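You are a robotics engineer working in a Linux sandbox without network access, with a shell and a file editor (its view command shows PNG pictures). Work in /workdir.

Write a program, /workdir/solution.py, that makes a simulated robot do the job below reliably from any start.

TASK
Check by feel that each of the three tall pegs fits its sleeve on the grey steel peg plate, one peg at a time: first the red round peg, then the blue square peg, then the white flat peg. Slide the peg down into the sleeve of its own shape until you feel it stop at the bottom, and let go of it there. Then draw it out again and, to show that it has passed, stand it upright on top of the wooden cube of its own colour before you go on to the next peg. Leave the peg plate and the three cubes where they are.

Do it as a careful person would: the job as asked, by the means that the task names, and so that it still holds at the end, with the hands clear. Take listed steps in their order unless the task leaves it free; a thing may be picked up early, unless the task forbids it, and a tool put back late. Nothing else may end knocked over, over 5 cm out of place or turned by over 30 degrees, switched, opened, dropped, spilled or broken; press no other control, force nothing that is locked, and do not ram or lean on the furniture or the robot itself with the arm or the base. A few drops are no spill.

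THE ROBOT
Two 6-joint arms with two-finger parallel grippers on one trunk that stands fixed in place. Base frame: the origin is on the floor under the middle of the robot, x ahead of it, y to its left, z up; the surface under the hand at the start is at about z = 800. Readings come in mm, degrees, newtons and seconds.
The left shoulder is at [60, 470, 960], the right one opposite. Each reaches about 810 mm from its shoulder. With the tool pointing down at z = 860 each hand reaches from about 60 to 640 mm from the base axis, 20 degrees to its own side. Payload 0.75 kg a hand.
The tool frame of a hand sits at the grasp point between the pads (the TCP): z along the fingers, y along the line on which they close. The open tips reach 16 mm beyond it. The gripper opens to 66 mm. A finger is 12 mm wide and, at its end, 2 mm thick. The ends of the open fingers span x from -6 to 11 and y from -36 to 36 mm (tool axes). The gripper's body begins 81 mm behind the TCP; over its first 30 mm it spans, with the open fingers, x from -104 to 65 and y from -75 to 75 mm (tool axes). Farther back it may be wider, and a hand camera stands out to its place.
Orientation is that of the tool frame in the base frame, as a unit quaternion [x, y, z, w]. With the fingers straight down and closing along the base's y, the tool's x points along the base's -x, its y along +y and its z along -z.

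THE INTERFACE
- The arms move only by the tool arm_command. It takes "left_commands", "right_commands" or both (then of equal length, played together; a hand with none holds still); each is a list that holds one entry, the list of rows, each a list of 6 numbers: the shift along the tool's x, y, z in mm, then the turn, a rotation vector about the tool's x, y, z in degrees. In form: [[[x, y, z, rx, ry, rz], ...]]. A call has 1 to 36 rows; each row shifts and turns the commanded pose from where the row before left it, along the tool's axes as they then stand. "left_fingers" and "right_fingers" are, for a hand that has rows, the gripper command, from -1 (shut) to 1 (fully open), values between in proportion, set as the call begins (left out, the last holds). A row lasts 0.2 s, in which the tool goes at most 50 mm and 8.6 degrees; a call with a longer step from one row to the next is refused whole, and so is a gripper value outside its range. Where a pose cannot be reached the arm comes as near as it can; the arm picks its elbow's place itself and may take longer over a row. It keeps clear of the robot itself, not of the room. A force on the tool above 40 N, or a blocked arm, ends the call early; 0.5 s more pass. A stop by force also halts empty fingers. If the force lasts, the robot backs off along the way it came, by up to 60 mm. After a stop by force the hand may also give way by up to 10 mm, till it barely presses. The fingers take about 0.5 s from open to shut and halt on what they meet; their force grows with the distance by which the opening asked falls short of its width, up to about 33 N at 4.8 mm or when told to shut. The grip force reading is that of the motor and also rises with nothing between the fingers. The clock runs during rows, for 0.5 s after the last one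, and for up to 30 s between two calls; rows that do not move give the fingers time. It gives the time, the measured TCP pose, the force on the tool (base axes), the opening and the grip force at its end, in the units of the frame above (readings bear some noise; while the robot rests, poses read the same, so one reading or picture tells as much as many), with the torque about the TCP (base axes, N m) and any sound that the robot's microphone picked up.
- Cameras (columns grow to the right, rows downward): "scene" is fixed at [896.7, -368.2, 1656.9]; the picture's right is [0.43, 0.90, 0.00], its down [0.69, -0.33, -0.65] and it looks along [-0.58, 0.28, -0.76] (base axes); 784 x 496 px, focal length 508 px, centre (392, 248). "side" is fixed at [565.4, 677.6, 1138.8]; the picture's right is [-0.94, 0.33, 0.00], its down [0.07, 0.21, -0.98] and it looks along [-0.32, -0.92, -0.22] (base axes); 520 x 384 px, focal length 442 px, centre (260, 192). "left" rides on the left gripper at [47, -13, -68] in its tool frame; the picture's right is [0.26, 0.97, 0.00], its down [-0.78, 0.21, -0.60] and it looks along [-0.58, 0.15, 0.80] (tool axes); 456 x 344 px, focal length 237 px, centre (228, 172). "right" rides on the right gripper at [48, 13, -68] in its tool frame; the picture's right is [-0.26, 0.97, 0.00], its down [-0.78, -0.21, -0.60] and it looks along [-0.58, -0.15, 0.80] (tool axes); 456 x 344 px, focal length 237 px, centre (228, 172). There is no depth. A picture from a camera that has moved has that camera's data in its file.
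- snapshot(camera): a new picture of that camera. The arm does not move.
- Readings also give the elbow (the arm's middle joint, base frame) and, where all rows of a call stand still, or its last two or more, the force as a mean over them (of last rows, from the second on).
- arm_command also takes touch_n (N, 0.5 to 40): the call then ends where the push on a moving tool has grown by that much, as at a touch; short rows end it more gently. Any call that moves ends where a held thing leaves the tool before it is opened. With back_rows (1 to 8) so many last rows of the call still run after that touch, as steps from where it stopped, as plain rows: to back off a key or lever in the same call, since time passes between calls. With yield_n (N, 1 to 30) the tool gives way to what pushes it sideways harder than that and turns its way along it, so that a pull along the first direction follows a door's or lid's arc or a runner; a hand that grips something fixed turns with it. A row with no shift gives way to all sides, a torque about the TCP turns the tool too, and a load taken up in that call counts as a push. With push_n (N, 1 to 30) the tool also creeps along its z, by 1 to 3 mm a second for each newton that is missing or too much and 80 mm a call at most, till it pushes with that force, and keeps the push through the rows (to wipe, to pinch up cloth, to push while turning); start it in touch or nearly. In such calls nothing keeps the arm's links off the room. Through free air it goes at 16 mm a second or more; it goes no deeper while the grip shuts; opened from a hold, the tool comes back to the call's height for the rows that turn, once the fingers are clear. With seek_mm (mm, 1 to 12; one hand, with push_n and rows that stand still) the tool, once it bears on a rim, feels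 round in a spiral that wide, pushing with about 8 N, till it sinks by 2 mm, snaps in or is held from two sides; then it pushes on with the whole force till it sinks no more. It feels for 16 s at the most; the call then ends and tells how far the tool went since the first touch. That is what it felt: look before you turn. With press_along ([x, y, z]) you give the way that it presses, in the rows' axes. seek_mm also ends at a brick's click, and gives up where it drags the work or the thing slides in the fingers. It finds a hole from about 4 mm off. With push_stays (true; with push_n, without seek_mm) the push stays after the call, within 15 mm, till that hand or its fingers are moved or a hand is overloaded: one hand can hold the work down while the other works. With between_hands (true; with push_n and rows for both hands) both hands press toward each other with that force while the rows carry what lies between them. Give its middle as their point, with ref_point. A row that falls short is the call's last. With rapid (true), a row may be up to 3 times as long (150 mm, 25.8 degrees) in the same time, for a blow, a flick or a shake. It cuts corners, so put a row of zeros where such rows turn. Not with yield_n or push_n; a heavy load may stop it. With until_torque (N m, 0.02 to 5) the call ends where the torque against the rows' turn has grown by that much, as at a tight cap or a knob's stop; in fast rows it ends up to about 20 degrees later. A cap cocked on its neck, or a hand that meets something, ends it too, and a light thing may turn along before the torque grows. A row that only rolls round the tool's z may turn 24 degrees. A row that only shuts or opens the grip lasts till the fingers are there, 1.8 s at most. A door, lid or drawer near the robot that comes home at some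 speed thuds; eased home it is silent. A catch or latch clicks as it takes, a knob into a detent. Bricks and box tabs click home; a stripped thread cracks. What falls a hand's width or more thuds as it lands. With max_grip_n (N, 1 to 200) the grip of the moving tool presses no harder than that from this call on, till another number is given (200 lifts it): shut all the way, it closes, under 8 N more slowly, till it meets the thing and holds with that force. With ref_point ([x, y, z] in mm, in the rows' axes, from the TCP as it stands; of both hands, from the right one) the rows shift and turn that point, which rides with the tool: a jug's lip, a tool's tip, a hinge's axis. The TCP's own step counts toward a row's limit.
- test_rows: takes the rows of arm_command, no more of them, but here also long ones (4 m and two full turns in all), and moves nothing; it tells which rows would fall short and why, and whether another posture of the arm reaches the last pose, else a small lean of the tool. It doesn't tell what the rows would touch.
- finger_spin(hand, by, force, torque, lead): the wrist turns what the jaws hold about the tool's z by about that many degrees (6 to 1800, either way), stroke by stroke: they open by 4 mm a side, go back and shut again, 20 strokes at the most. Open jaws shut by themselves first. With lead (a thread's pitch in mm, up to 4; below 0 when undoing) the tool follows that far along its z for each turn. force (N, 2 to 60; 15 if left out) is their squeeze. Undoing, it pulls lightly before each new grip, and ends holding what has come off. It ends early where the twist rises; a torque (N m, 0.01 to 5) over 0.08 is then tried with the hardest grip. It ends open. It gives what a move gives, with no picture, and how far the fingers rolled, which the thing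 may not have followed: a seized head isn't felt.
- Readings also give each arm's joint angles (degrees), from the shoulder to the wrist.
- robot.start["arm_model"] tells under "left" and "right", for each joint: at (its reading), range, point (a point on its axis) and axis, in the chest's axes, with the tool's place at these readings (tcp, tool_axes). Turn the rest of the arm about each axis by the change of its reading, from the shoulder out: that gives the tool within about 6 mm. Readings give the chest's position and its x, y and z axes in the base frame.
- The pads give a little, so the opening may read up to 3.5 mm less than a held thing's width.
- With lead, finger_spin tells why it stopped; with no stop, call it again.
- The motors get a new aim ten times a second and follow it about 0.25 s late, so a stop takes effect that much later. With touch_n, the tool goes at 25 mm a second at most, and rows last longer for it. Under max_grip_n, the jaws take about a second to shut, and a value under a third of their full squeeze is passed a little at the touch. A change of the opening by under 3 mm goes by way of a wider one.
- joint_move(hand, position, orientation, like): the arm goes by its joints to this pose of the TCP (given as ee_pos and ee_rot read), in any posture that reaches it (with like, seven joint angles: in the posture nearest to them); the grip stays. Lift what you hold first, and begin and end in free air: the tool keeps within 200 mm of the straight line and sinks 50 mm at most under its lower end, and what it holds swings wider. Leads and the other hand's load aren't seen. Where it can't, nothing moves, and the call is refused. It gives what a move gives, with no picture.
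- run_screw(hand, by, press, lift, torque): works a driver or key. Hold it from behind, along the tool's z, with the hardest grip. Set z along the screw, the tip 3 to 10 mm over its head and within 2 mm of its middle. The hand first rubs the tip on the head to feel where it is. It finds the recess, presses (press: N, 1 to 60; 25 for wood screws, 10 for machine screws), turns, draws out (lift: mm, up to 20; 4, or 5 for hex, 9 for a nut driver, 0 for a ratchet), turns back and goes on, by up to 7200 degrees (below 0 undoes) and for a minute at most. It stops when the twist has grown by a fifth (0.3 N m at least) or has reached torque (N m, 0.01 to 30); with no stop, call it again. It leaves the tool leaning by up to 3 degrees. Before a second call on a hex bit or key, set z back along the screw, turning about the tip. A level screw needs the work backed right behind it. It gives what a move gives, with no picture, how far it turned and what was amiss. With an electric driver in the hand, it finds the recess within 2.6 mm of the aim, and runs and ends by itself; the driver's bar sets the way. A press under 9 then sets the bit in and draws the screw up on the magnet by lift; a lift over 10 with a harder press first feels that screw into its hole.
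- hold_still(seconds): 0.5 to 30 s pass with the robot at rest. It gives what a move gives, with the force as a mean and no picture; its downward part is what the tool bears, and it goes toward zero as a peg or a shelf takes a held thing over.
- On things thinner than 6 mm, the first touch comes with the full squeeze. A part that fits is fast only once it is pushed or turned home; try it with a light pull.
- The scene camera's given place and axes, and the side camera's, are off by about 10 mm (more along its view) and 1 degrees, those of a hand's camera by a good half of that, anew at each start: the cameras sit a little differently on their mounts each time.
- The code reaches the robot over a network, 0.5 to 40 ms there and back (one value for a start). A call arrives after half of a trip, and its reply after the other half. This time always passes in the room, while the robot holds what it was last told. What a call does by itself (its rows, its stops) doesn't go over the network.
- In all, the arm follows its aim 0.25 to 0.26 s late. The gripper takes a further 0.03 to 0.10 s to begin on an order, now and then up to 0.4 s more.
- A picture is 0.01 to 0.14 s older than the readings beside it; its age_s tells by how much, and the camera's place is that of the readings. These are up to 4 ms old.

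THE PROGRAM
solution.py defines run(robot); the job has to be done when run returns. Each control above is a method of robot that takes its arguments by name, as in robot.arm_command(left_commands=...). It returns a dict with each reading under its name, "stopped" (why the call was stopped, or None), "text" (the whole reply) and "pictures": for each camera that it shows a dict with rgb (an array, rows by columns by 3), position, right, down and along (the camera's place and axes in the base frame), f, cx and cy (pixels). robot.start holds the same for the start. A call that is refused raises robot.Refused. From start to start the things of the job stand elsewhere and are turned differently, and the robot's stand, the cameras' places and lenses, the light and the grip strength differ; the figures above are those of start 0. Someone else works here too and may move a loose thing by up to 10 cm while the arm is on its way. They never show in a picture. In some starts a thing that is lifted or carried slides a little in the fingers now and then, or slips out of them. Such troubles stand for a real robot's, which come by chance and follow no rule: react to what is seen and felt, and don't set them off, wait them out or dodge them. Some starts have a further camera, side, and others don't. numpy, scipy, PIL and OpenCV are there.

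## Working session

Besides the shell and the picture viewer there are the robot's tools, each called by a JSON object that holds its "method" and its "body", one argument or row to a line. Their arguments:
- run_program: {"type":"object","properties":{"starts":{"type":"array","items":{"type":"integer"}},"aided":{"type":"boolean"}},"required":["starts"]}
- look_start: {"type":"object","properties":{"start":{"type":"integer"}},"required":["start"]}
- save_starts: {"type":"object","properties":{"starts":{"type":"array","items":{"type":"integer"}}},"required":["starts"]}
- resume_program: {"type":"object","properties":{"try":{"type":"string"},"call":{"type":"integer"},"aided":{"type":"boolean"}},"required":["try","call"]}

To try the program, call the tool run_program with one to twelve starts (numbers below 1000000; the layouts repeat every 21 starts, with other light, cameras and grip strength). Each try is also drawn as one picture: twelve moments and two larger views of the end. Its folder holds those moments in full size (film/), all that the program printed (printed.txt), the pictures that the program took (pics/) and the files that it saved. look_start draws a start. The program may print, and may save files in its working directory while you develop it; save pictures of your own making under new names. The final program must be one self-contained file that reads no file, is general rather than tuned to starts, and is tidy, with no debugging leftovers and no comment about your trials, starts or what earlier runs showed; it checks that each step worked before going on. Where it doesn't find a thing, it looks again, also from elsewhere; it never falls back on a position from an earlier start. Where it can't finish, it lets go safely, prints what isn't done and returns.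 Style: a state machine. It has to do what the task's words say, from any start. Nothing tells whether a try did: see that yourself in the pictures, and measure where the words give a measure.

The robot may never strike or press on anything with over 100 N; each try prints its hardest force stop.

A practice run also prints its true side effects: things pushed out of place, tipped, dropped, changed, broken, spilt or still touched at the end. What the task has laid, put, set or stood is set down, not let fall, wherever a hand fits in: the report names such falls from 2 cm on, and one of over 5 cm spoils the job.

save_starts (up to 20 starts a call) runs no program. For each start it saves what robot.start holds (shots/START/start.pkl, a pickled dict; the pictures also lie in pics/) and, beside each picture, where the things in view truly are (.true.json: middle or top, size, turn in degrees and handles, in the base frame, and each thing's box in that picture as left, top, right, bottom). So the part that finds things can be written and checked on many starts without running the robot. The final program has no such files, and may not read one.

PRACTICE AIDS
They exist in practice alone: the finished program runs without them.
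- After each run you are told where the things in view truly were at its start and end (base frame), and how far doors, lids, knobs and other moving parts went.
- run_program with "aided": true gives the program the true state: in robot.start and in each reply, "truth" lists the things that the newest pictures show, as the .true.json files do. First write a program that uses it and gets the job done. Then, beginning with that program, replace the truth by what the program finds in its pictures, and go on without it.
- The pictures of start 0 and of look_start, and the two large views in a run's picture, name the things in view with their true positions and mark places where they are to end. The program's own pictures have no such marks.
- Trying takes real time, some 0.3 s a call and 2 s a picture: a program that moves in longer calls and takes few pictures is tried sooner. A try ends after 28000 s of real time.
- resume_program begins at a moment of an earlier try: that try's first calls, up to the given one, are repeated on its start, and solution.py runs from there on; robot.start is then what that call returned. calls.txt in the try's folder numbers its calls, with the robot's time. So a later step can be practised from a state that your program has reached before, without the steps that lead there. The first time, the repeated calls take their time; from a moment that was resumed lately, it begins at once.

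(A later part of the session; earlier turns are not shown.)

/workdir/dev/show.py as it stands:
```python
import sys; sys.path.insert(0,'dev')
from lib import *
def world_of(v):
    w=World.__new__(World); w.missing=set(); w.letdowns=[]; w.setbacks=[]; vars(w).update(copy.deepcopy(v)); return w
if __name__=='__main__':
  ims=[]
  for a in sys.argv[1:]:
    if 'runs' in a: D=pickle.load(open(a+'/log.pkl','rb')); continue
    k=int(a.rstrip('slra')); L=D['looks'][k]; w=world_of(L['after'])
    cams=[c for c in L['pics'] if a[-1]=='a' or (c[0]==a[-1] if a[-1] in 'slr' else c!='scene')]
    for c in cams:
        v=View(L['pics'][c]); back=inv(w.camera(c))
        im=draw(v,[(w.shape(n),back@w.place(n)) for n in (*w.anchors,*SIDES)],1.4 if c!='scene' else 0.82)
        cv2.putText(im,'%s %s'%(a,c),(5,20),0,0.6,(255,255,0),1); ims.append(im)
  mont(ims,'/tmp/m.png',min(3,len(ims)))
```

```bash
cd /workdir && sed -i 's/carry(/mapped(/g' dev/rim.py && export OMP_NUM_THREADS=1 && python3 dev/rim.py runs/017* 2>&1 | tail -30; sed -n 234,300p runs/017_start74/trace.txt | cut -c1-220
```

```text
red peg plate 12 miss 0 sight [ 0.1  0.3 -0.2] [0.4 0.5 0.9] motion [-0.   0.2] [0.7 0.5] touch-ez 1.2 0.9 corr uz -0.83
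red peg red cube 12 miss 0 sight [0.2 0.1 0.4] [0.5 0.4 1. ] motion [ 0.  -0.5] [0.6 0.6] touch-ez -0.1 0.4 corr uz 0.16
blue peg plate 14 miss 2 sight [-0.2  0.4  0.3] [0.9 0.8 0.5] motion [-0.2  0.1] [0.6 0.7] touch-ez 0.8 0.3 corr uz -0.34
blue peg blue cube 12 miss 0 sight [-0.6 -0.1  0.6] [0.7 0.3 0.3] motion [-0. -0.] [0.7 0.4] touch-ez 0.1 0.4 corr uz 0.03
white peg plate 16 miss 4 sight [-0.1  0.3  0.1] [1.  0.8 0.7] motion [-0.   0.1] [0.6 0.6] touch-ez 1.0 1.4 corr uz -0.27
white peg white cube 12 miss 0 sight [-0.2  0.5  0.5] [0.8 0.5 0.3] motion [ 0.3 -0.3] [1.2 0.6] touch-ez 0.1 0.4 corr uz -0.14
017_start72 36 white peg tilt 23 e [ 0.6  1.7 -1.5] f [-0.4 -0.6 23.9] true [-1.  -2.3]
017_start73 21 blue peg tilt 28 e [-0.5  1.5  0.4] f [-0.6  0.2 25.8] true [-0.2 -1.3]
017_start74 24 blue peg tilt 14 e [-1.6  1.4  0.8] f [ 1.   1.  25.7] true [ 2.6 -0.5]
017_start74 41 white peg tilt 27 e [-1.6  0.4  0.4] f [-1.2  0.5 24.3] true [0.4 0.1]
017_start74 44 white peg tilt 27 e [-1.4  0.4  1.1] f [-0.  -0.1 25. ] true [ 1.4 -0.6]
017_start74 47 white peg tilt 28 e [-0.6  0.7  0.6] f [-0.4  0.6 24.9] true [ 0.3 -0.1]
PRINT The white peg did not stop at its seat and is lifted for another go.
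     228 r to [466.1   0.9 921.1] err [ 1.6 -0.4 -1.6] [-0.1   0.5  -0.65 -0.08  0.35 -0.04] F [-9.4, -13.1, -6.3] w 14.1
== PLAN call 228 cpu 119 [('white peg', 'plate')]
   plan right tilt 27 w 15 base plate cost 3.3 seat [463.    0.2 851. ]
== CARRY call 228 cpu 119 [('white peg', 'plate')]
     229 r to [303.   44.6 951.4] err [ 1.9 -0.7 -6.8] [-0.13  0.81 -0.15 -0.23  0.09 -0.05] F [9.4, 28.9, -0.2] w 14.1
   look#42 1s  plate [-1.  -0.1  0.1] ['0.13/0.14', '0.32/0.34'] | white peg [-2.1  0.   0.9] ['0.52/0.56']
     232 r to [462.7  -4.6 941.2] err [0.6 1.3 3. ] [-0.08  0.1  -0.78  0.4   0.29 -0.31] F [-14.2, -20.3, -3.0] w 14.1
== ALIGN call 232 cpu 121 [('white peg', 'plate')]
     233 r to [466.1   0.3 913.1] err [-0.5  0.2  1.1] [ 0.04 -0.19  0.16  0.01 -0.08 -0.1 ] F [3.6, 3.4, 6.5] w 14.1
   look#43 1s  plate [-1.   0.   0.1] ['0.20/0.20'] | white peg [-1.8 -0.6  0.7] ['0.51/0.55']
     236 r to [466.3   0.2 902.1] err [ 0.4 -0.6 -0.1] [-0.04 -0.29  0.63 -0.18 -0.54  0.38] F [4.2, 5.7, 4.9] w 14.1
   look#44 1s  plate [-1.   0.1  0.1] ['0.17/0.17'] | white peg [-2.4 -0.3  0.6] ['0.52/0.56']
== LOWER call 238 cpu 123 [('white peg', 'plate')]
     239 r to [467.1   0.4 899.9] err [-1.1 -0.6  0.3] [ 0.02 -0.08  0.01  0.17  0.35 -0.33] F [-17.8, -25.7, -3.5] w 14.1
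     240 r to [467.5   0.6 897.8] err [-0.3  0.5  0.9] [ 0.06  0.1  -0.37  0.03  0.31  0.07] F [-12.2, -16.3, -1.3] w 14.1
     241 r to [467.4   0.4 895.8] err [-0.7 -0.  -3.1] [ 0.05  0.14  0.29 -0.01 -0.24  0.05] F [7.8, 11.7, 3.1] w 14.1
     242 r to [467.6   0.4 893.8] err [-0.6 -0.2  0. ] [ 0.06  0.11 -0.25 -0.01  0.41 -0.06] F [-15.4, -21.1, -3.4] w 14.1
     243 r to [467.6   0.5 891.8] err [-0.2  0.6  1.9] [ 0.06  0.04 -0.45  0.03  0.41 -0.12] F [1.9, 3.0, 3.3] w 14.1
     244 r to [467.5   0.3 889.8] err [0.1 1.  3.6] [ 0.07 -0.06 -0.54  0.    0.4  -0.27] F [3.0, 5.8, 4.4] w 14.1
     245 r to [467.3   0.  887.8] err [0.8 1.6 5.6] [ 0.15 -0.17 -0.56 -0.41  0.25  0.04] F [14.3, 21.4, 11.0] w 14.1
     246 r to [466.8  -0.4 885.8] err [1.1 1.8 7.6] [ 0.18 -0.52 -0.18 -0.64 -0.12  0.21] F [-9.0, -12.1, 2.3] w 14.1
PRINT The white peg did not stop at its seat and is lifted for another go.
     248 r to [468.    1.7 920.8] err [ 0.8 -0.5  0.9] [ 0.03  0.35 -0.81 -0.28  0.73  0.12] F [-8.8, -12.4, -7.8] w 14.1
== PLAN call 248 cpu 123 [('white peg', 'plate')]
   plan right tilt 27 w 15 base plate cost 3.4 seat [462.8   0.2 851. ]
== CARRY call 248 cpu 123 [('white peg', 'plate')]
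     249 r to [302.8  44.  951.2] err [-0.6 -0.4 -5.6] [ 0.09  0.62 -0.09 -0.09  0.24 -0.14] F [8.9, 28.8, 1.8] w 14.1
   look#45 1s  plate [-1.1 -0.   0.1] ['0.14/0.15', '0.34/0.35'] | white peg [-2.1  0.   1. ] ['0.53/0.56']
     252 r to [462.7  -4.6 941.1] err [-1.6  1.1  0.5] [ 0.23  0.23 -0.55 -0.1   0.61  0.21] F [-17.3, -23.0, -3.6] w 14.1
== ALIGN call 252 cpu 125 [('white peg', 'plate')]
     253 r to [466.1   0.3 913.1] err [-1.3  0.8  1.6] [ 0.14  0.03 -0.4   0.06  0.48 -0.12] F [-2.1, -0.8, 3.5] w 14.1
   look#46 1s  plate [-1.1 -0.   0.1] ['0.19/0.20'] | white peg [-2.5 -0.   0.2] ['0.51/0.55']
     256 r to [466.2   0.2 902.1] err [0.3 1.3 0.8] [-0.09  0.21 -0.61  0.53  0.19 -0.73] F [2.5, 5.4, 5.9] w 14.1
   look#47 1s  plate [-1.2  0.1  0.1] ['0.17/0.17'] | white peg [-1.7 -0.5  0.1] ['0.50/0.56']
== LOWER call 258 cpu 127 [('white peg', 'plate')]
     259 r to [466.9   0.2 900.7] err [ 0.4  0.3 -0.5] [ 0.    0.12 -0.1  -0.09 -0.06  0.03] F [-7.8, -14.3, 0.9] w 14.1
     260 r to [466.8   0.1 898.7] err [0.7 0.6 0.4] [-0.01  0.15 -0.33 -0.03  0.06  0.17] F [7.1, 9.5, 4.9] w 14.1
     261 r to [466.6  -0.1 896.7] err [-0.5 -0.2 -3.7] [-0.02  0.21  0.24  0.14 -0.22 -0.09] F [8.5, 13.2, 0.2] w 14.1
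     262 r to [466.9   0.1 894.7] err [-0.9 -0.4 -1.6] [ 0.01  0.    0.22  0.16 -0.   -0.16] F [0.8, -1.0, -3.8] w 14.1
     263 r to [467.3   0.3 892.7] err [-0.9  0.3  1.8] [ 0.07 -0.26  0.15  0.07  0.01 -0.15] F [-12.6, -18.3, -2.8] w 14.1
     264 r to [467.5   0.1 890.7] err [1.5 1.7 4.5] [-0.03 -0.26 -0.22 -0.06 -0.34  0.14] F [-5.5, -9.0, 3.1] w 14.1
     265 r to [466.7  -0.6 888.7] err [2.7 2.1 4.7] [-0.08 -0.07 -0.58 -0.09 -0.3  -0.2 ] F [12.3, 19.1, 11.3] w 14.1
     266 r to [465.8  -1.2 886.7] err [2.3 1.5 6.7] [ 0.06 -0.39 -0.24 -0.61 -0.27  0.9 ] F [8.7, 9.4, 7.2] w 14.1
PRINT The white peg did not stop at its seat and is lifted for another go.
     268 r to [465.9  -0.6 921.1] err [ 0.3  0.2 -5.7] [-0.04  0.51  0.06  0.09 -0.31  0.12] F [14.1, 19.0, -2.9] w 14.1
== PLAN call 268 cpu 127 [('white peg', 'plate')]
   plan right tilt 28 w 15 base plate cost 3.2 seat [462.7   0.2 851. ]
== CARRY call 268 cpu 127 [('white peg', 'plate')]
     269 r to [302.6  44.6 951.5] err [ 1.2  1.1 -3.6] [ 0.04  0.99 -1.05 -0.32  0.65 -0.06] F [9.7, 28.9, -0.4] w 14.1
   look#48 1s  plate [-1.2 -0.2  0.1] ['0.14/0.15', '0.33/0.35'] | white peg [-1.5  0.3  0.6] ['0.51/0.55']
     272 r to [464.4  -2.2 941. ] err [0.6 1.8 4.5] [ 0.1   0.03 -0.76 -0.18  0.22  0.32] F [-9.7, -13.1, -0.4] w 14.1
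== ALIGN call 272 cpu 129 [('white peg', 'plate')]
     273 r to [466.    0.3 913.1] err [0.1 1.4 3.6] [ 0.01 -0.34  0.03  0.17 -0.31  0.06] F [1.9, 4.7, 5.5] w 14.1
   look#49 1s  plate [-1.1  0.1  0.1] ['0.20/0.20'] | white peg [-2.  -0.2  1. ] ['0.51/0.56']
     276 r to [466.1   0.2 902.1] err [-0.3  0.3 -0.6] [-0.06 -0.02  0.09  0.35 -0.15 -0.02] F [-8.8, -14.6, -1.1] w 14.1
   look#50 1s  plate [-1.2  0.1  0.1] ['0.18/0.18'] | white peg [-2.4 -0.4  0.9] ['0.50/0.55']
== LOWER call 278 cpu 131 [('white peg', 'plate')]
     279 r to [467.3   0.5 899.1] err [-0.1 -0.9  0.1] [ 0.02 -0.19  0.37 -0.22 -0.11  0.15] F [-18.2, -25.6, -3.2] w 14.1
     280 r to [467.3   0.8 897.1] err [-0.1  0.3  1.3] [ 0.01 -0.05 -0.15  0.06  0.13  0.06] F [-17.6, -26.1, -2.8] w 14.1
     281 r to [467.3   0.6 895.1] err [0.6 1.5 2.6] [ 0.01  0.03 -0.51  0.09  0.1  -0.13] F [2.8, 6.4, 4.7] w 14.1
     282 r to [467.1   0.  893.1] err [-0.2  0.1 -0.4] [-0.    0.06 -0.07  0.1   0.05 -0.18] F [5.5, 8.5, 3.9] w 14.1
     283 r to [467.3   0.2 891.1] err [-0.   0.5  0.4] [-0.01  0.06 -0.2   0.17  0.07 -0.25] F [5.9, 8.6, 4.9] w 14.1
     284 r to [467.3   0.1 889.1] err [-0.3  0.5  0.7] [ 0.01 -0.01 -0.13  0.16  0.07 -0.23] F [0.8, 1.5, 4.2] w 14.1
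     285 r to [467.4   0.1 887.1] err [-0.1  0.7 -0.5] [-0.02 -0.22  0.55  0.1  -0.72  0.1 ] F [3.7, 7.1, 4.8] w 14.1
     286 r to [467.4  -0.1 883.1] err [-0.   0.2  1.3] [ 0.02 -0.07 -0.09 -0.01  0.1   0.13] F [-13.4, -18.1, -0.4] w 14.1
     287 r to [467.4  -0.  879.1] err [-0.3  1.1  3. ] [ 0.11 -0.14 -0.24 -0.08  0.17  0.17] F [2.1, 4.8, 6.5] w 14.1
```

```bash
cd /workdir && cat src/g_plan.py src/b_shapes.py
```

```text
# ---------------------------------------------------------------------------- planning

# For each joint: its lowest angle, the ends of its easy range, its highest angle, the cost at the limit.
JOINT_RANGES = np.array([(-110, -90, 90, 110, 1.5), (-60, -30, 52, 67, 3), (31, 74, 140, 160, 12),
                         (-150, -50, 50, 150, 2), (20, 44, 108, 122, 3), (-168, -90, 90, 168, 1.5)]).T
STRETCHED = 45.0   # below this elbow angle the joints' friction reads nearly as a force that stops the arm
PALM = (box(169, 150, -140, -81, -19.5), box(35, 60, -81, -60, 47.5), box(80, 80, -220, -140))
PAD = np.array([3.0, 0.0, 4.0])   # the point of the tool that is put on a peg's axis
PLATFORM_EDGE, PLATFORM_TOP = 182.0, 836.0   # the robot's own stand
NEAREST_SPOT = 300.0                         # a loose peg is kept at least this far ahead, off the table's edge
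STAND_OFF = 60.0
CARRYING_HEIGHT = PEG_LENGTH + 23
ABOVE_ALL = CUBE_SIDE + PEG_LENGTH + 18

# The choices in taking a peg, each with its cost.
GRIP_HEIGHTS = {8: 0.0, 19: 1.2, -4: 3.0, 28: 3.0}   # above the peg's middle
GRIP_SIDES = {0: 0.0, 90: 1.5}                       # the flat peg held by its edges hides much from the camera
SKEWS = {0: 0.0, -22: 3.0, 22: 3.0}                  # by which the closing fingers turn a loose peg
MARGINS = {28: 0.0, 11: 2.5}                         # of the opening over the peg's width
RELAY_COST = 3.0

# twin: a pose in the peg's frame; grip: the tool's pose in the twin's frame; span: what the fingers must pass
Hold = collections.namedtuple("Hold", "cost hand twin grip span")
# seat: the peg's pose on the base, or on the table if that is None
Plan = collections.namedtuple("Plan", "cost hold base seat", defaults=(np.inf, None, None, None))


def cheapest(*options):
    return min(options, key=lambda option: option[0])


def strain(joints):
    low, easy_low, easy_high, high, cost = JOINT_RANGES
    excess = np.maximum((easy_low - joints) / (easy_low - low), (joints - easy_high) / (high - easy_high)).clip(0)
    return cost @ excess ** 3 if excess.max() <= 1 else np.inf


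@functools.cache
def hand_points(opening):
    return np.vstack([solid.skin for solid in (*jaws(opening).solids, *jaws(opening).screens, *PALM)])


def width_in(peg, grip):
    return SECTIONS[peg][int(abs(grip[1, 1]) > 0.7)]


def crowding(world, peg, hand, tool, span):
    """The cost of the lack of room for an open hand that comes to this pose, and the best opening for it."""
    misreading = tool[0, 3] - tool_pose(hand, world.readings_for(hand, tool))[0, 3]
    edge = PLATFORM_EDGE + max(0.0, misreading)   # the robot keeps off its stand by its own readings
    best = np.inf, min(span + min(MARGINS), FULLY_OPEN)
    for margin, cost in MARGINS.items():
        opening = min(span + margin, FULLY_OPEN)
        points = hand_points(opening)
        for part, ample in ((points[:, 2] <= -20, 20), (points[:, 2] > -20, 6)):
            if cost < best[0]:
                cloud = np.vstack([mapped(backed(tool, distance), points[part]) for distance in (0, 30, 60)])
                room = min(world.room(cloud, [peg]), (cloud[:, ::2] - (edge, PLATFORM_TOP)).max(1).min(),
                           cloud[:, 2].min() - TABLE_Z if ample > 6 else np.inf)
                cost += 8 * max(0.0, 1 - room / ample) ** 2 if room > ample / 6 else np.inf
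        best = cheapest(best, (cost, opening))
    return best


def twins(peg, place):
    """The turns that map a peg onto itself and leave it fit to be gripped across its y or x."""
    period = SHAPES[peg].period
    if lean_of(place) < 30:
        return [pose(axes=turn(z=yaw)) for yaw in np.arange(0, 360, period or 15)]
    first = 0 if period else np.degrees(np.arctan2(place[2, 1], place[2, 0]))
    return [pose(axes=turn(z=first + yaw) @ turn(x=flip))
            for yaw in np.arange(0, 360, period or 180) for flip in (0, 180)]


class Planner:
    """Chooses the hand, the grip and the seat for taking a peg somewhere."""

    def __init__(self, world, peg):
        self.world, self.peg = world, peg
        self.efforts = {}

    def effort(self, hand, tool, span):
        """The cost of taking or leaving the peg with the tool at this pose: strain on the arm and lack of room."""
        key = hand, span, (tool.round(2) + 0.0).tobytes()
        if key not in self.efforts:
            cost = 0.0 if norm(wrist_of(hand, tool)) < UPPER_ARM + FOREARM else np.inf
            for stop in (tool, raised(tool, 45), backed(tool, STAND_OFF)):
                cost += strain(self.world.readings_for(hand, stop)) / 3 if cost < np.inf else 0
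            if cost < np.inf:
                cost += crowding(self.world, self.peg, hand, tool, span)[0]
                cost += 2 * sum(gap(tool, other) < 12 for other in self.world.setbacks)
            self.efforts[key] = cost
        return self.efforts[key]

    def holds(self, place, limit, tilt_step=7.5):
        """The ways to take the peg where it rests, by choices that cost less than the limit."""
        period = SHAPES[self.peg].period
        loose = (period or lean_of(place) > 30) and not self.world.stands_on(self.peg, "plate")
        turns = list(itertools.product(twins(self.peg, place), SKEWS if loose else (0,)))
        found = []
        for hand, side, height, tilt in itertools.product(
                SIDES, GRIP_SIDES if period == 180 else (0,), GRIP_HEIGHTS, np.arange(-60, 91, tilt_step)):
            grip = pose((0, 0, height), hand_axes(side, tilt)) @ pose(-PAD)
            options = []
            for twin, skew in turns:
                twin = twin @ pose((0, 0, height), turn(*skew * (place @ twin)[2, :3])) @ pose((0, 0, -height))
                tool, cost = place @ twin @ grip, GRIP_HEIGHTS[height] + SKEWS[skew]
                if cost < limit and tool[2, 2] < -0.45 and abs(tool[2, 1]) < 0.72:
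                    span = width_in(self.peg, grip) + abs(skew) / 2
                    tips = rectangle(10, span + max(MARGINS), FINGER_SECTIONS[0][0], FINGER_SECTIONS[0][1])
                    lack = max(0.0, TABLE_Z + 3 - mapped(tool, tips)[:, 2].min()) / -tool[2, 2]
                    cost += GRIP_SIDES[side] + self.effort(hand, backed(tool, lack), span) if lack < 16 else np.inf
                    options.append(Hold(cost, hand, twin, backed(grip, lack), span))
            found += [cheapest(*options)] if options else []
        return sorted((hold for hold in found if hold.cost < np.inf), key=lambda hold: hold.cost)

    def direct(self, holds, base, options):
        """The best plan that takes the peg to one of these seats in one go."""
        frame = self.world.place(base) if base else np.eye(4)
        best = Plan()
        for hold in holds:
            tilt = np.degrees(np.arctan2(-hold.grip[2, 0], -hold.grip[2, 2]))
            cost = hold.cost + ((tilt - 5) / (20 if base == "plate" else 35)) ** 2
            for seat in options if cost < best.cost else ():
                effort = self.effort(hold.hand, frame @ seat @ hold.grip, width_in(self.peg, hold.grip))
                best = cheapest(best, Plan(cost + effort, hold, base, seat))
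        return best

    def free_spots(self):
        """Places on the table around the plate with room for the peg and the fingers, best for both hands first."""
        middle = self.world.place("plate")[:3, 3]
        grid = [np.array([max(NEAREST_SPOT, middle[0] - 80) + x, middle[1] + y, 0])
                for x in range(0, 251, 50) for y in range(-300, 301, 50)]
        spots = []
        for spot in sorted(grid, key=lambda spot: max(norm(spot - shoulder) for shoulder in SHOULDERS.values())):
            apart = len(spots) < 4 or min(norm(spot - other) for other in spots) > 90
            if apart and self.world.room([spot + (0, 0, TABLE_Z + 8)], [self.peg]) > 55:
                spots.append(spot)
        return spots

    def relay(self, holds, rests, onward):
        """The best plan that sets the peg down on the table; `onward` tells the cost of going on from a place."""
        best = Plan()
        for index, spot in enumerate(self.free_spots):
            for place in (pose(spot) @ rest for rest in rests if index < 5 or best.cost > index + 5):
                plan = self.direct(holds, None, [place @ twin for twin in twins(self.peg, place)])
                if plan.cost + RELAY_COST < best.cost:
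                    best = cheapest(best, plan._replace(cost=plan.cost + RELAY_COST + onward(place)))
        return best

    def plan(self, base):
        """A plan toward the base, or just onto the table if that is None. None if there is no way."""
        peg, standing = self.peg, upright_rests(self.peg)

        def to_base(place):
            return self.direct(self.holds(place, 2, 15), base, seats(peg, base)).cost if base else 0.0

        def to_foot(place):
            options = [pose(place[:3, 3] * (1, 1, 0)) @ rest @ twin for rest in standing for twin in twins(peg, rest)]
            return RELAY_COST + self.direct(self.holds(place, 2)[:8], None, options).cost if base else 0.0

        place, hand, best = self.world.place(peg), self.world.holders.get(peg), Plan()
        for limit in (2, 5, 7) if hand is None else (0,):
            if best.cost > limit + 1:
                grip = hand and inv(place) @ self.world.tool(hand)
                holds = [Hold(0.0, hand, np.eye(4), grip, width_in(peg, grip))] if hand else self.holds(place, limit)
                best = cheapest(best, self.direct(holds, base, seats(peg, base) if base else ()))
                if holds and best.cost > RELAY_COST + 2:
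                    best = cheapest(best, self.relay(holds, standing[::2], to_base))
        if holds and best.cost > 20:
            best = cheapest(best, self.relay(holds[:8], lying_rests(peg)[::3], to_foot))
        return best if best.cost < np.inf else None


def moving_points(world, hand, sag=0.0):
    """Points on a hand and on what it holds, in the tool frame; that may have slid down by `sag`."""
    held = [mapped(inv(world.tool(hand)) @ raised(world.place(name), -drop), SHAPES[name].solids[0].skin)
            for name, holder in world.holders.items() if holder == hand for drop in {0.0, sag}]
    return np.vstack([hand_points(round(world.openings[hand])), *held])


def within_reach(world, hand, tool):
    """The pose, drawn in toward the shoulder as far as the elbow needs."""
    inward = pose(-3 * unit(wrist_of(hand, tool) * (1, 1, 0)))
    for _ in range(60):
        if world.readings_for(hand, tool)[2] < STRETCHED:
            tool = inward @ tool
    return tool


def aloft(world, hand, tool, height):
    """The pose, raised until the hand and its load are this high above the table."""
    lowest = mapped(tool, moving_points(world, hand))[:, 2].min()
    return within_reach(world, hand, raised(tool, max(0.0, TABLE_Z + height - lowest)))


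def clear_at(world, hand, tools):
    """Whether the hand and its load pass above the things at these poses, even if the load slides down."""
    points, sagging = moving_points(world, hand), moving_points(world, hand, 30)
    return all(mapped(tool, points)[:, 2].min() > TABLE_Z + 90 and world.room(mapped(tool, points)) > 15
               and world.room(mapped(tool, sagging)) > 5 for tool in tools)


def route(world, hand, goal):
    """Joint readings that lead up, across above all things and down to a pose. A load is kept low."""
    def readings(tools):
        return [world.readings_for(hand, tool).clip(JOINT_RANGES[0] - 2, JOINT_RANGES[3] + 2) for tool in tools]

    start = world.tool(hand)
    for height in np.arange(CARRYING_HEIGHT if hand in world.holders.values() else ABOVE_ALL, 210, 16):
        up, over = (aloft(world, hand, tool, height) for tool in (start, goal))
        across = np.linspace(*readings([up, over]), 24)
        if clear_at(world, hand, [world.tool(hand, joints) for joints in across]):
            break
    return [*readings(line(start, up)), *across, *readings(line(over, goal))]


def parking_pose(hand):
    """High up at the hand's own side, with its camera looking across the table."""
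    return pose((340, 340 * SIDES[hand], 1070), hand_axes(-55 * SIDES[hand], 0))


def lookout(world, hand, view, tool, name):
    """The pose itself if the hand's camera sees a thing from there, else one farther back but over the table."""
    back = unit(tool[:3, 0] * (1, 1, 0))
    best = -min(world.worth_from(view, hand, tool, name), 0.45), tool
    for height, distance, side in itertools.product((CARRYING_HEIGHT, ABOVE_ALL), range(0, 161, 40), (0, -50, 50)):
        shift = distance * back + side * tool[:3, 1]
        shift[0] = max(shift[0], min(0.0, NEAREST_SPOT - tool[0, 3]))
        option = aloft(world, hand, pose(shift) @ tool, height)
        cost = (norm(shift) + 3 * height - 250) / 1500 - min(world.worth_from(view, hand, option, name), 0.45)
        if cost < best[0] and strain(world.readings_for(hand, option)) < np.inf and clear_at(world, hand, [option]):
            best = cost, option
    return best[1]


def likeliest_hole(misses):
    """Where to aim beside a sleeve's believed axis, given the offsets at which the peg met the rim."""
    spots = np.mgrid[-12:13, -12:13].reshape(2, -1).T / 4
    odds = np.exp(-norm(spots, axis=1) ** 2 / 2)
    for miss in misses:
        odds *= 1 - 0.8 * np.exp(-(norm(spots - miss, axis=1) / CLEARANCE) ** 4)
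    return spots[np.argmax((norm(spots[:, None] - spots, axis=2) < CLEARANCE) @ odds)]


def viewpoints(world, point, distance):
    """Hands and poses from which their cameras see a point past the fingers, from several sides, easiest first."""
    found = []
    for hand, swing in itertools.product(SIDES, (0, -60, 60)):
        bearing = np.degrees(np.arctan2(*(point - SHOULDERS[hand])[1::-1]))
        best = (np.inf,)
        for tilt, side in itertools.product((-15, 0, 15, 30), (-0.4, 0.4) if hand in world.holders.values() else (0,)):
            sight = mapped(world.mounts[hand], distance * unit(np.array([side, -0.3, 1])))
            wish = pose(point, hand_axes(bearing + swing, tilt)) @ pose(-sight)
            tool = aloft(world, hand, wish, ABOVE_ALL)
            shortfall = norm((tool - wish)[:2, 3])
            if shortfall < 90 and tool[0, 3] > 170 and -100 < tool[1, 3] * SIDES[hand] < 480:
                cost = strain(world.readings_for(hand, tool)) + 0.002 * abs(swing) + 0.02 * (abs(tilt) + shortfall)
                best = cheapest(best, (cost, hand, tool))
        found += [best] if best[0] < np.inf else []
    return [option[1:] for option in sorted(found, key=lambda option: option[0])[:4]]


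# ---------------------------------------------------------------------------- shapes

TABLE_Z = 800.0
PEG_LENGTH = 75.0
HALF = PEG_LENGTH / 2
CUBE_SIDE = 45.0
SLEEVE_FLOOR, SLEEVE_TOP = 13.0, 38.0   # above the table
CLEARANCE = 1.4                         # between a peg and its sleeve, on each side
SLEEVES = {"red peg": -70.0, "blue peg": 0.0, "white peg": 70.0}   # each peg's place along the plate, in order
SECTIONS = {"red peg": (21, 21), "blue peg": (25, 25), "white peg": (41, 15)}

# From the tip to the root: z, middle and length along x, distance from the gripping plane, thickness.
FINGER_SECTIONS = ((15.6, 4.9, 9.9, 0.05, 1.7), (-36.5, 0.8, 39.2, 5.2, 19.5),
                   (-34, 0.9, 41, 3.8, 21.5), (-48, 4, 56, 5, 38), (-66, 3, 58, 6, 38))


def rectangle(length, width, z, x=0.0, y=0.0):
    signs = np.array([[1, -1, 0], [1, 1, 0], [-1, 1, 0], [-1, -1, 0]])
    return signs * [length / 2, width / 2, 0] + [x, y, z]


def circle(radius, z, x=0.0, corners=24):
    angle = np.arange(corners) * 2 * np.pi / corners
    return np.c_[x + radius * np.cos(angle), radius * np.sin(angle), np.full(corners, z)]


def rounded(length, width, radius, z):
    arcs = np.roll(circle(radius, 0, corners=12), 3, axis=0)
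    centres = rectangle(length - 2 * radius, width - 2 * radius, z)
    return np.vstack([centre + arcs[np.arange(3 * k, 3 * k + 4) % 12]
                      for k, centre in enumerate(centres)])


class Solid:
    """A convex core between two rings of corners, padded all round so that its edges are rounded."""

    def __init__(self, low, high, padding=0.0):
        self.padding = padding
        count = len(low)
        index = np.arange(count)
        next_low, next_high = np.roll(low, -1, axis=0), np.roll(high, -1, axis=0)
        sides = unit(np.cross(next_low - low, high - low))
        self.corners = np.vstack([low, high])
        self.normals = np.vstack([sides, [0, 0, -1], [0, 0, 1]])
        self.levels = np.r_[(sides * low).sum(1), -low[0, 2], high[0, 2]]
        self.starts = np.vstack([low, high, low])
        self.ends = np.vstack([next_low, next_high, high])
        self.faces = np.c_[np.tile(index, 3),
                           np.r_[index * 0 + count, index * 0 + count + 1, (index - 1) % count]]
        self.sharp = np.r_[np.ones(2 * count, bool), np.full(count, count == 4)]

    def edges(self, eye):
        """Masks of the edges on the silhouette and of the creases inside it."""
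        one, other = (self.normals @ eye > self.levels)[self.faces].T
        return one ^ other, one & other & self.sharp

    def glancing(self, eye):
        """A mask of the edges whose faces are seen at a flat angle, if at all; empty for round solids."""
        heights = (self.normals @ eye - self.levels)[self.faces].max(1)
        return self.sharp.all() & (heights < 0.4 * norm(eye - self.starts, axis=1))

    def hides(self, eye, points, margin):
        room = self.levels + self.padding + margin - self.normals @ eye
        rate = (points - eye) @ self.normals.T
        share = room / np.where(abs(rate) < 1e-9, 1e-9, rate)
        enter = np.where(rate <= -1e-9, share, 0).max(1, initial=0)
        leave = np.where(rate > -1e-9, share, 1).min(1, initial=1)
        return enter < leave

    def distance(self, points):
        return (points @ self.normals.T - self.levels).max(-1) - self.padding

    def skin(self):
        """Points all over the surface, 13 mm apart at most."""
        def between(one, other):
            return np.linspace(one, other, int(norm(other - one, axis=-1).max() / 13) + 2)
        low, high = np.split(self.corners, 2)
        rings = [*between(low * 0 + low.mean(0), low), *between(low, high), *between(high, high * 0 + high.mean(0))]
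        return np.unique(np.vstack([np.vstack(between(ring, np.roll(ring, 1, axis=0))) for ring in rings]), axis=0)

    def filling(self):
        """Points all through the inside."""
        points = np.random.default_rng(0).uniform(self.corners.min(0), self.corners.max(0), (1200, 3))
        return points[self.distance(points) < -3]


@dataclass(eq=False)
class Shape:
    look: str               # how its silhouette shows: red, blue, dark or any
    solids: list
    period: float = 360.0   # the turn about z that maps it onto itself; 0 if round
    rings: tuple = ()       # further lines: (corners, look, fewest and most px per mm)
    screens: tuple = ()     # solids that hide what lies behind them but are not matched


def box(length, width, low, high, x=0.0, y=0.0):
    return Solid(rectangle(length, width, low, x, y), rectangle(length, width, high, x, y))


def block(length, width, height, radius):
    return Solid(*(rectangle(length - 2 * radius, width - 2 * radius, side * (height / 2 - radius))
                   for side in (-1, 1)), radius)


@functools.cache
def jaws(opening):
    """The two fingers in the tool frame."""
    wedges, roots = [], []
    for side in (-1, 1):
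        tip, waist, knuckle, bulge, root = (
            rectangle(length, thickness, z, x, side * (opening / 2 + recess + thickness / 2))
            for z, x, length, recess, thickness in FINGER_SECTIONS)
        wedges.append(Solid(waist, tip))
        roots += [Solid(bulge, knuckle), Solid(root, bulge)]
    return Shape("dark", wedges, screens=tuple(roots))


SHAPES = {
    "plate": Shape(
        "dark", [Solid(rounded(219.7, 79.7, 7.2, 0), rounded(219.7, 79.7, 7.2, 8.7))],
        rings=((rectangle(33, 33, 36.5), "ridge", 0, 99),
               (rectangle(49, 23, 36.5, 70), "ridge", 0, 99),
               (circle(14.6, 36.5, -70), "ridge", 0, 0.9),
               (circle(12.1, 37.3, -70), "any", 0.9, 99),
               (circle(17.1, 37.3, -70), "any", 0.9, 99)),
        screens=(Solid(circle(17, 9, -70), circle(17, 36.5, -70)),
                 box(38, 38, 9, 36.5), box(54, 28, 9, 36.5, 70))),
    "red cube": Shape("red", [block(*3 * [CUBE_SIDE], 1.8)], 90),
    "blue cube": Shape("blue", [block(*3 * [CUBE_SIDE], 1.8)], 90),
    "red peg": Shape("red", [Solid(circle(8.5, -35.3), circle(8.5, 35.3), 2.2)], 0),
    "blue peg": Shape("blue", [block(*SECTIONS["blue peg"], PEG_LENGTH, 1.4)], 90),
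    "white cube": Shape("any", [block(*3 * [CUBE_SIDE], 1.8)], 90),
    "white peg": Shape("any", [block(*SECTIONS["white peg"], PEG_LENGTH, 1.2)], 180),
}
```

```bash
cd /workdir && cat src/c_vision.py
```

```text
# ---------------------------------------------------------------------------- pictures

LOOKS = ("any", "dark", "red", "blue", "ridge")
DIRECTIONS = 12


@functools.cache
def line_filter(direction, ridge):
    """A filter for a step or a bright line across the direction, and its peak footprint."""
    angle = np.pi * direction / DIRECTIONS
    y, x = np.mgrid[-6:7, -6:7]
    across = x * np.cos(angle) + y * np.sin(angle)
    along = y * np.cos(angle) - x * np.sin(angle)
    width = 1.3 if ridge else 0.9
    bell = np.exp(-0.5 * (across / width) ** 2 - 0.5 * (along / 2.5) ** 2)
    kernel = bell * (1 - (across / width) ** 2 if ridge else across)
    kernel -= bell * kernel.sum() / bell.sum()
    footprint = (abs(along) < 0.6) & (abs(across) < 1.6)
    return np.float32(2 * kernel / abs(kernel).sum()), np.uint8(footprint)


class View:
    """One picture, prepared for matching the edges of shapes."""

    def __init__(self, picture):
        self.rgb = np.float32(picture["rgb"])
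        self.height, self.width = self.rgb.shape[:2]
        self.focal = picture["f"]
        self.centre = np.array([picture["cx"], picture["cy"]]) - 0.5
        self.grey = self.rgb.mean(2)
        soft = cv2.GaussianBlur(self.rgb, (0, 0), 0.8)
        logs = np.log(soft + 8)
        tint = logs[..., ::2] - logs[..., 1:2]
        plain = (self.grey >= np.median(self.grey)) & (abs(tint).max(2) < 0.3)
        if plain.any():
            tint = tint - np.median(tint[plain], axis=0)
        self.masks = {"red": (tint[..., 0] > 0.36) & (tint[..., 1] > -0.6 * tint[..., 0]),
                      "blue": (tint[..., 1] - tint[..., 0] > 0.42) & (tint[..., 1] > 0.2)}
        coloured = self.masks["red"] | self.masks["blue"]
        pale = soft.mean(2) > 0.45 * np.percentile(self.grey, 80)
        wires = self.grey < 0.78 * cv2.morphologyEx(self.grey, cv2.MORPH_CLOSE, np.ones((3, 3)))
        smooth = cv2.dilate(np.uint8(wires), np.ones((9, 9))) == 0
        self.masks.update(any=(pale & (abs(tint).max(2) < 0.22)) * np.where(smooth, 1, 0.55), dark=~coloured)
        self.grain = max(0.35, 1.48 * np.median(abs(
            cv2.filter2D(self.grey, -1, line_filter(0, False)[0])[(self.grey > 40) & (self.grey < 245)])))
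        self.gaps = {}

    def pixels(self, points):
        return points[..., :2] / np.maximum(points[..., 2:], 1.0) * self.focal + self.centre

    def inside(self, pixels, border=3):
        return ((pixels >= border) & (pixels < [self.width - 1 - border, self.height - 1 - border])).all(-1)

    def flat_index(self, pixels):
        whole = np.rint(pixels).astype(np.int32)
        return whole[..., 1].clip(0, self.height - 1) * self.width + whole[..., 0].clip(0, self.width - 1)

    def gap_maps(self, look):
        """For each outward direction, the distance from every pixel to the next such edge."""
        if look not in self.gaps:
            coloured = look in ("red", "blue")
            if coloured:
                source, least = np.float32(self.masks[look]), 0.4
            else:
                level = cv2.blur(self.grey, (5, 5))
                source = self.grey
                least = 3.5 * self.grain + level * {"any": 0.004, "dark": 0.15, "ridge": 0.08}[look]
            filters = [line_filter(k, look == "ridge") for k in range(DIRECTIONS)]
            answers = np.array([cv2.filter2D(source, -1, kernel) for kernel, _ in filters])
            least = np.maximum(least, 0.8 * abs(answers).max(0))
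            signed = look not in ("any", "ridge")
            maps = []
            for sign in (1, -1)[:1 + signed]:
                for answer, (_, footprint) in zip(answers, filters):
                    answer = abs(answer) if look == "any" else answer * (-sign if coloured else sign)
                    edge = (answer > least) & (answer >= cv2.dilate(answer, footprint))
                    distance = cv2.distanceTransform(np.uint8(~edge), cv2.DIST_L2, 3)
                    distance[[0, -1]] = distance[:, [0, -1]] = 60
                    maps.append(np.uint8(4 * np.minimum(distance, 60)))
            self.gaps[look] = np.array(maps * (2 - signed)).reshape(2 * DIRECTIONS, -1)
        return self.gaps[look]

    def match(self, outline, pixels, blur, stride=1):
        """How well each of many placings of the outline's points lies on edges, from 0 to 1."""
        normals, looks = outline.normals[::stride], outline.looks[::stride]
        angle = np.arctan2(normals[:, 1], normals[:, 0])
        direction = np.rint(angle * DIRECTIONS / np.pi).astype(int) % (2 * DIRECTIONS)
        index = self.flat_index(pixels)
        worth = np.float32(1 / (1 + (np.arange(256) / 4 / blur) ** 2))
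        total = np.zeros(len(pixels))
        for look in set(looks):
            chosen = looks == look
            total += worth[self.gap_maps(LOOKS[look])[direction[chosen], index[:, chosen]]].sum(1)
        return total / len(angle)

    def edge_offsets(self, outline, reach):
        """Across each outline point: the way to the picture's edge, and how clear that edge is."""
        steps = np.arange(-reach - 3, reach + 3.1, 0.5)
        tangents = outline.normals[:, ::-1] * [1, -1]
        track = outline.pixels[:, None] + steps[:, None] * outline.normals[:, None]
        profile = np.mean([cv2.remap(self.rgb, np.float32(track + side * tangents[:, None]), None,
                                     cv2.INTER_LINEAR, borderMode=cv2.BORDER_REPLICATE)
                           for side in (-1, 0, 1)], axis=0)
        near = norm(outline.pixels[:, None] - outline.pixels, axis=2) < 5
        near = near & (outline.edges[:, None] == outline.edges)
        profile = np.float32(np.tensordot(near / near.sum(1, keepdims=True), profile, 1))
        slope = np.gradient(cv2.GaussianBlur(profile, (7, 1), 1.2), axis=1) * 5
        strength = np.sqrt((slope ** 2).mean(2))
        looks = np.array(LOOKS)[outline.looks]
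        strength[looks == "dark"] *= np.where(slope[looks == "dark"].sum(2) > 0, 1, 0.3)
        for colour, axis in (("red", [-1, 1, 0]), ("blue", [1, 0, -1])):
            fading = np.gradient(cv2.GaussianBlur(np.log(profile + 8), (9, 1), 2), axis=1) @ axis
            strength[looks == colour] *= np.where(fading[looks == colour] > 0.02, 1, 0.1)
        grey = profile.mean(2)
        ridge = 3 * (cv2.GaussianBlur(grey, (11, 1), 2.0) - cv2.GaussianBlur(grey, (21, 1), 4.0))
        strength[looks == "ridge"] = ridge[looks == "ridge"].clip(0)

        before, middle, after = strength[:, :-2], strength[:, 1:-1], strength[:, 2:]
        steps = steps[1:-1]
        peaks = (middle >= before) & (middle > after) & (abs(steps) <= reach)
        best = np.argmax(peaks * middle * np.exp(-(steps / reach) ** 2 * 1.5), axis=1)
        before, middle, after, found = (a[np.arange(len(best)), best] for a in (before, middle, after, peaks))
        offset = steps[best] + (0.25 * (after - before) / np.maximum(2 * middle - before - after, 1e-6)).clip(-0.3, 0.3)
        return offset, found * middle ** 4 / (middle ** 4 + (4 * self.grain + 1) ** 4)


class Outline:
    """Points on the edges of a shape that a camera sees; `place` is the shape's pose in the camera's frame."""

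    def __init__(self, view, shape, place, others=(), spacing=3.0):
        eye = inv(place)[:3, 3]
        scale = view.focal / max(place[2, 3], 30)
        parts = []
        for solid in shape.solids:
            silhouette, creases = solid.edges(eye)
            parts.append((solid.starts[silhouette], solid.ends[silhouette], shape.look))
            if shape.look != "dark" and solid.padding * scale < 3:
                bulge = solid.padding * unit(solid.normals[solid.faces[creases]].sum(1))
                parts.append((solid.starts[creases] + bulge, solid.ends[creases] + bulge, "any"))
        parts += [(ring, np.roll(ring, -1, axis=0), look)
                  for ring, look, low, high in shape.rings if low <= scale < high]
        starts, ends = (np.vstack([part[k] for part in parts]) for k in (0, 1))
        counts = [len(part[0]) for part in parts]
        looks = np.repeat([LOOKS.index(part[2]) for part in parts], counts)
        if solid.padding * scale >= 3:   # at a flat angle a face mirrors the room and loses its colour
            looks[:counts[0]][solid.glancing(eye)[silhouette]] = LOOKS.index("any")
        middles = np.repeat([(part[0] + part[1]).sum(0) / max(2 * len(part[0]), 1) for part in parts], counts, axis=0)

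        first, last = mapped(place, starts), mapped(place, ends)
        spans = view.pixels(last) - view.pixels(first)
        length = norm(spans, axis=1).clip(0, 900) * (np.minimum(first[:, 2], last[:, 2]) > 5)
        ticks = np.arange(spacing / 2, length.sum(), spacing)
        edges = np.searchsorted(np.cumsum(length), ticks).clip(0, len(length) - 1)
        share = 1 - (np.cumsum(length)[edges] - ticks) / length[edges]
        share = share * first[edges, 2] / (share * first[edges, 2] + (1 - share) * last[edges, 2])
        local = starts[edges] + share[:, None] * (ends - starts)[edges]
        points = mapped(place, local)

        normals = unit(spans[edges, ::-1] * [1, -1])
        inward = view.pixels(0.99 * points + 0.01 * mapped(place, middles[edges])) - view.pixels(points)
        normals *= np.where((normals * inward).sum(1) > 0, -1, 1)[:, None]
        outward = unit(np.c_[normals * points[:, 2:], -(normals * points[:, :2]).sum(1)])
        points += outward * shape.solids[0].padding * (edges < counts[0])[:, None]
        looks = looks[edges]

        shown = view.inside(view.pixels(points))
        for solid in shape.screens:
            shown &= ~solid.hides(eye, local, -0.4)
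        for other, other_place in others:
            back = inv(other_place)
            for solid in (*other.solids, *other.screens):
                shown &= ~solid.hides(back[:3, 3], mapped(back, points), 0.8)
                if other.look == shape.look != "dark":
                    looks[solid.hides(back[:3, 3], mapped(back, 9 * points), 0.8)] = LOOKS.index("any")
        self.shown = shown.mean() if len(shown) else 0.0
        self.local, self.points, self.normals = local[shown], points[shown], normals[shown]
        self.edges, self.looks = edges[shown], looks[shown]
        self.pixels = view.pixels(self.points)
        self.axes, self.focal = place[:3, :3], view.focal

    def __len__(self):
        return len(self.edges)

    def motion(self):
        """How each point's pixel moves with a twist of the shape: points x 2 x 6."""
        spins = np.radians(np.cross(np.eye(3), self.local[:, None]))
        moves = np.concatenate([np.broadcast_to(np.eye(3), spins.shape), spins], axis=1) @ self.axes.T
        depth = self.points[:, None, 2:]
        flow = (moves[..., :2] - moves[..., 2:] * self.points[:, None, :2] / depth) * self.focal / depth
        return flow.transpose(0, 2, 1)


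@dataclass
class Sighting:
    place: np.ndarray        # the fitted pose in the camera's frame
    information: np.ndarray  # what the edges tell about a twist from there
    pull: np.ndarray         # information times the twist that the edges ask for
    support: float           # the share of the shown outline that lies on edges
    surprise: float          # distance from the expected pose, in standard deviations


def rough_fit(view, shape, place, spread, others):
    """The twist that lays the outline on edges, by a narrowing random search within `spread`."""
    random = np.random.default_rng(0)
    prior = inv(spread)
    twist = np.zeros(6)
    for stage in range(2):
        outline = Outline(view, shape, place @ from_twist(twist), others, 5.0)
        if len(outline) < 6:
            break
        motion = np.float32(outline.motion())
        effect = np.einsum("nai,naj->ij", motion, motion) / len(outline)
        scatter = np.sqrt(np.trace(effect @ spread))
        if scatter < 1.0:
            break
        blur = max(2.0, scatter / 3) if stage == 0 else 2.0
        crowd, jitter = twist[None], 2.5 * spread if stage == 0 else inv(prior + effect / 9)
        while blur > 0.9:
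            noise = random.standard_normal((900, 6)) @ np.linalg.cholesky(jitter).T
            crowd = np.vstack([crowd, crowd[random.integers(len(crowd), size=900)] + noise])
            pixels = outline.pixels + np.tensordot(np.float32(crowd - twist), motion, (1, 2))
            score = view.match(outline, pixels, blur) - 0.003 * ((crowd @ prior) * crowd).sum(1)
            crowd = crowd[np.argsort(-score)[:30]]
            jitter = inv(2 * prior + effect / (0.6 * blur) ** 2)
            blur *= 0.75
        twist = crowd[0]
    return twist


def fit(view, shape, place, spread, others=()):
    """Fit a shape that is expected at `place` with the covariance `spread`; None if too little shows."""
    spread = spread + 1e-4 * np.eye(6)
    prior = inv(spread)
    twist = rough_fit(view, shape, place, spread, others)
    for reach in (4, 3, 2.5, 2, 2):
        fitted = place @ from_twist(twist)
        outline = Outline(view, shape, fitted, others)
        if len(outline) < 10:
            return None
        offset, clarity = view.edge_offsets(outline, reach)
        rows = np.einsum("na,nai->ni", outline.normals, outline.motion())
        variance = 0.3 ** 2 + (0.15 * view.focal / outline.points[:, 2]) ** 2
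        variance *= 2 + np.bincount(outline.edges)[outline.edges] / 5
        step = np.zeros(6)
        for _ in range(4):
            miss = offset - rows @ step
            weight = clarity / variance / (1 + (miss / (0.4 * reach)) ** 2) ** 2
            information, pull = rows.T @ (rows * weight[:, None]), rows.T @ (weight * offset)
            step = np.linalg.solve(information + prior, pull - prior @ twist)
        twist = to_twist(from_twist(twist) @ from_twist(step))
    hits = clarity / (1 + (miss / np.maximum(1.0, 0.5 * view.focal / outline.points[:, 2])) ** 4)
    faint = (outline.looks == LOOKS.index("any")) & (shape.look != "any")
    support = np.average(hits, weights=np.where(faint, 0.3 + 0.7 * hits, 1))
    return Sighting(fitted, information, pull, support, np.sqrt(twist @ prior @ twist))


def cover(view, shape, place):
    """The pixels that a shape covers."""
    mask = np.zeros((view.height, view.width), np.uint8)
    for solid in (*shape.solids, *shape.screens):
        corners = mapped(place, solid.corners)
        if corners[:, 2].max() > 5:
            cv2.fillConvexPoly(mask, cv2.convexHull(np.int32(view.pixels(corners).clip(-3e4, 3e4).round())), 1)
    return mask > 0


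def colour_share(view, shape, place, others):
    """The share of what shows of a shape that has its colour. In front of a like thing, colour proves nothing."""
    points = mapped(place, shape.solids[0].filling)
    shown, alike = view.inside(view.pixels(points)), np.zeros(len(points), bool)
    for other, other_place in others:
        back = inv(other_place)
        for solid in (*other.solids, *other.screens):
            shown &= ~solid.hides(back[:3, 3], mapped(back, points), 1.5)
            if other.look == shape.look != "dark":
                alike |= solid.hides(back[:3, 3], mapped(back, 9 * points), 1.0)
    hits = view.masks[shape.look].ravel()[view.flat_index(view.pixels(points))]
    weights = shown * np.where(alike, 0.15, 1)
    return weights @ np.where(alike, 0.4, hits) / (weights.sum() + 1)


def candidates(view, camera, shape, rests, tiles, free, count=4):
    """The poses that match best among the rests, each shifted to all points of the tiles."""
    back = inv(camera)
    allowed = (cv2.blur(np.float32(view.masks[shape.look]), (5, 5)) > 0.45).ravel()
    known = np.float32(~free).ravel()
    leeway = 4.2 if shape.rings else 2.1
    found = []
    for tile in tiles:
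        for height, group in itertools.groupby(rests, lambda rest: rest[2, 3]):
            centres = mapped(back, tile + (0, 0, height))
            pixels = view.pixels(centres)
            spots = tile[view.inside(pixels) & allowed[view.flat_index(pixels)] & (centres[:, 2] > 40)]
            for rest in group if len(spots) else ():
                place = back @ pose(spots.mean(0)) @ rest
                scale = view.focal / place[2, 3]
                outline = Outline(view, shape, place, spacing=max(3.0, 6 * scale))
                if len(outline) < 12:
                    continue
                shifts = spots - spots.mean(0)
                for stride in (len(outline) // 12 | 1, 1):
                    moves = np.float32(shifts @ back[:3, :3].T)
                    pixels = view.pixels(np.float32(outline.points[::stride]) + moves[:, None])
                    score = view.match(outline, pixels, max(1.5, leeway * scale), stride)
                    score -= 0.3 * known[view.flat_index(pixels)].mean(1) ** 2
                    shifts = shifts[np.argsort(-score)[:40]]
                found.append((score.max() * outline.shown ** 0.5, pose(spots.mean(0) + shifts[0]) @ rest))
    best = []
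    for _, place in sorted(found, key=lambda item: -item[0]):
        if sum(norm(place[:3, 3] - other[:3, 3]) < 20 for other in best) < 2:
            best.append(place)
        if len(best) == count:
            break
    return best
```

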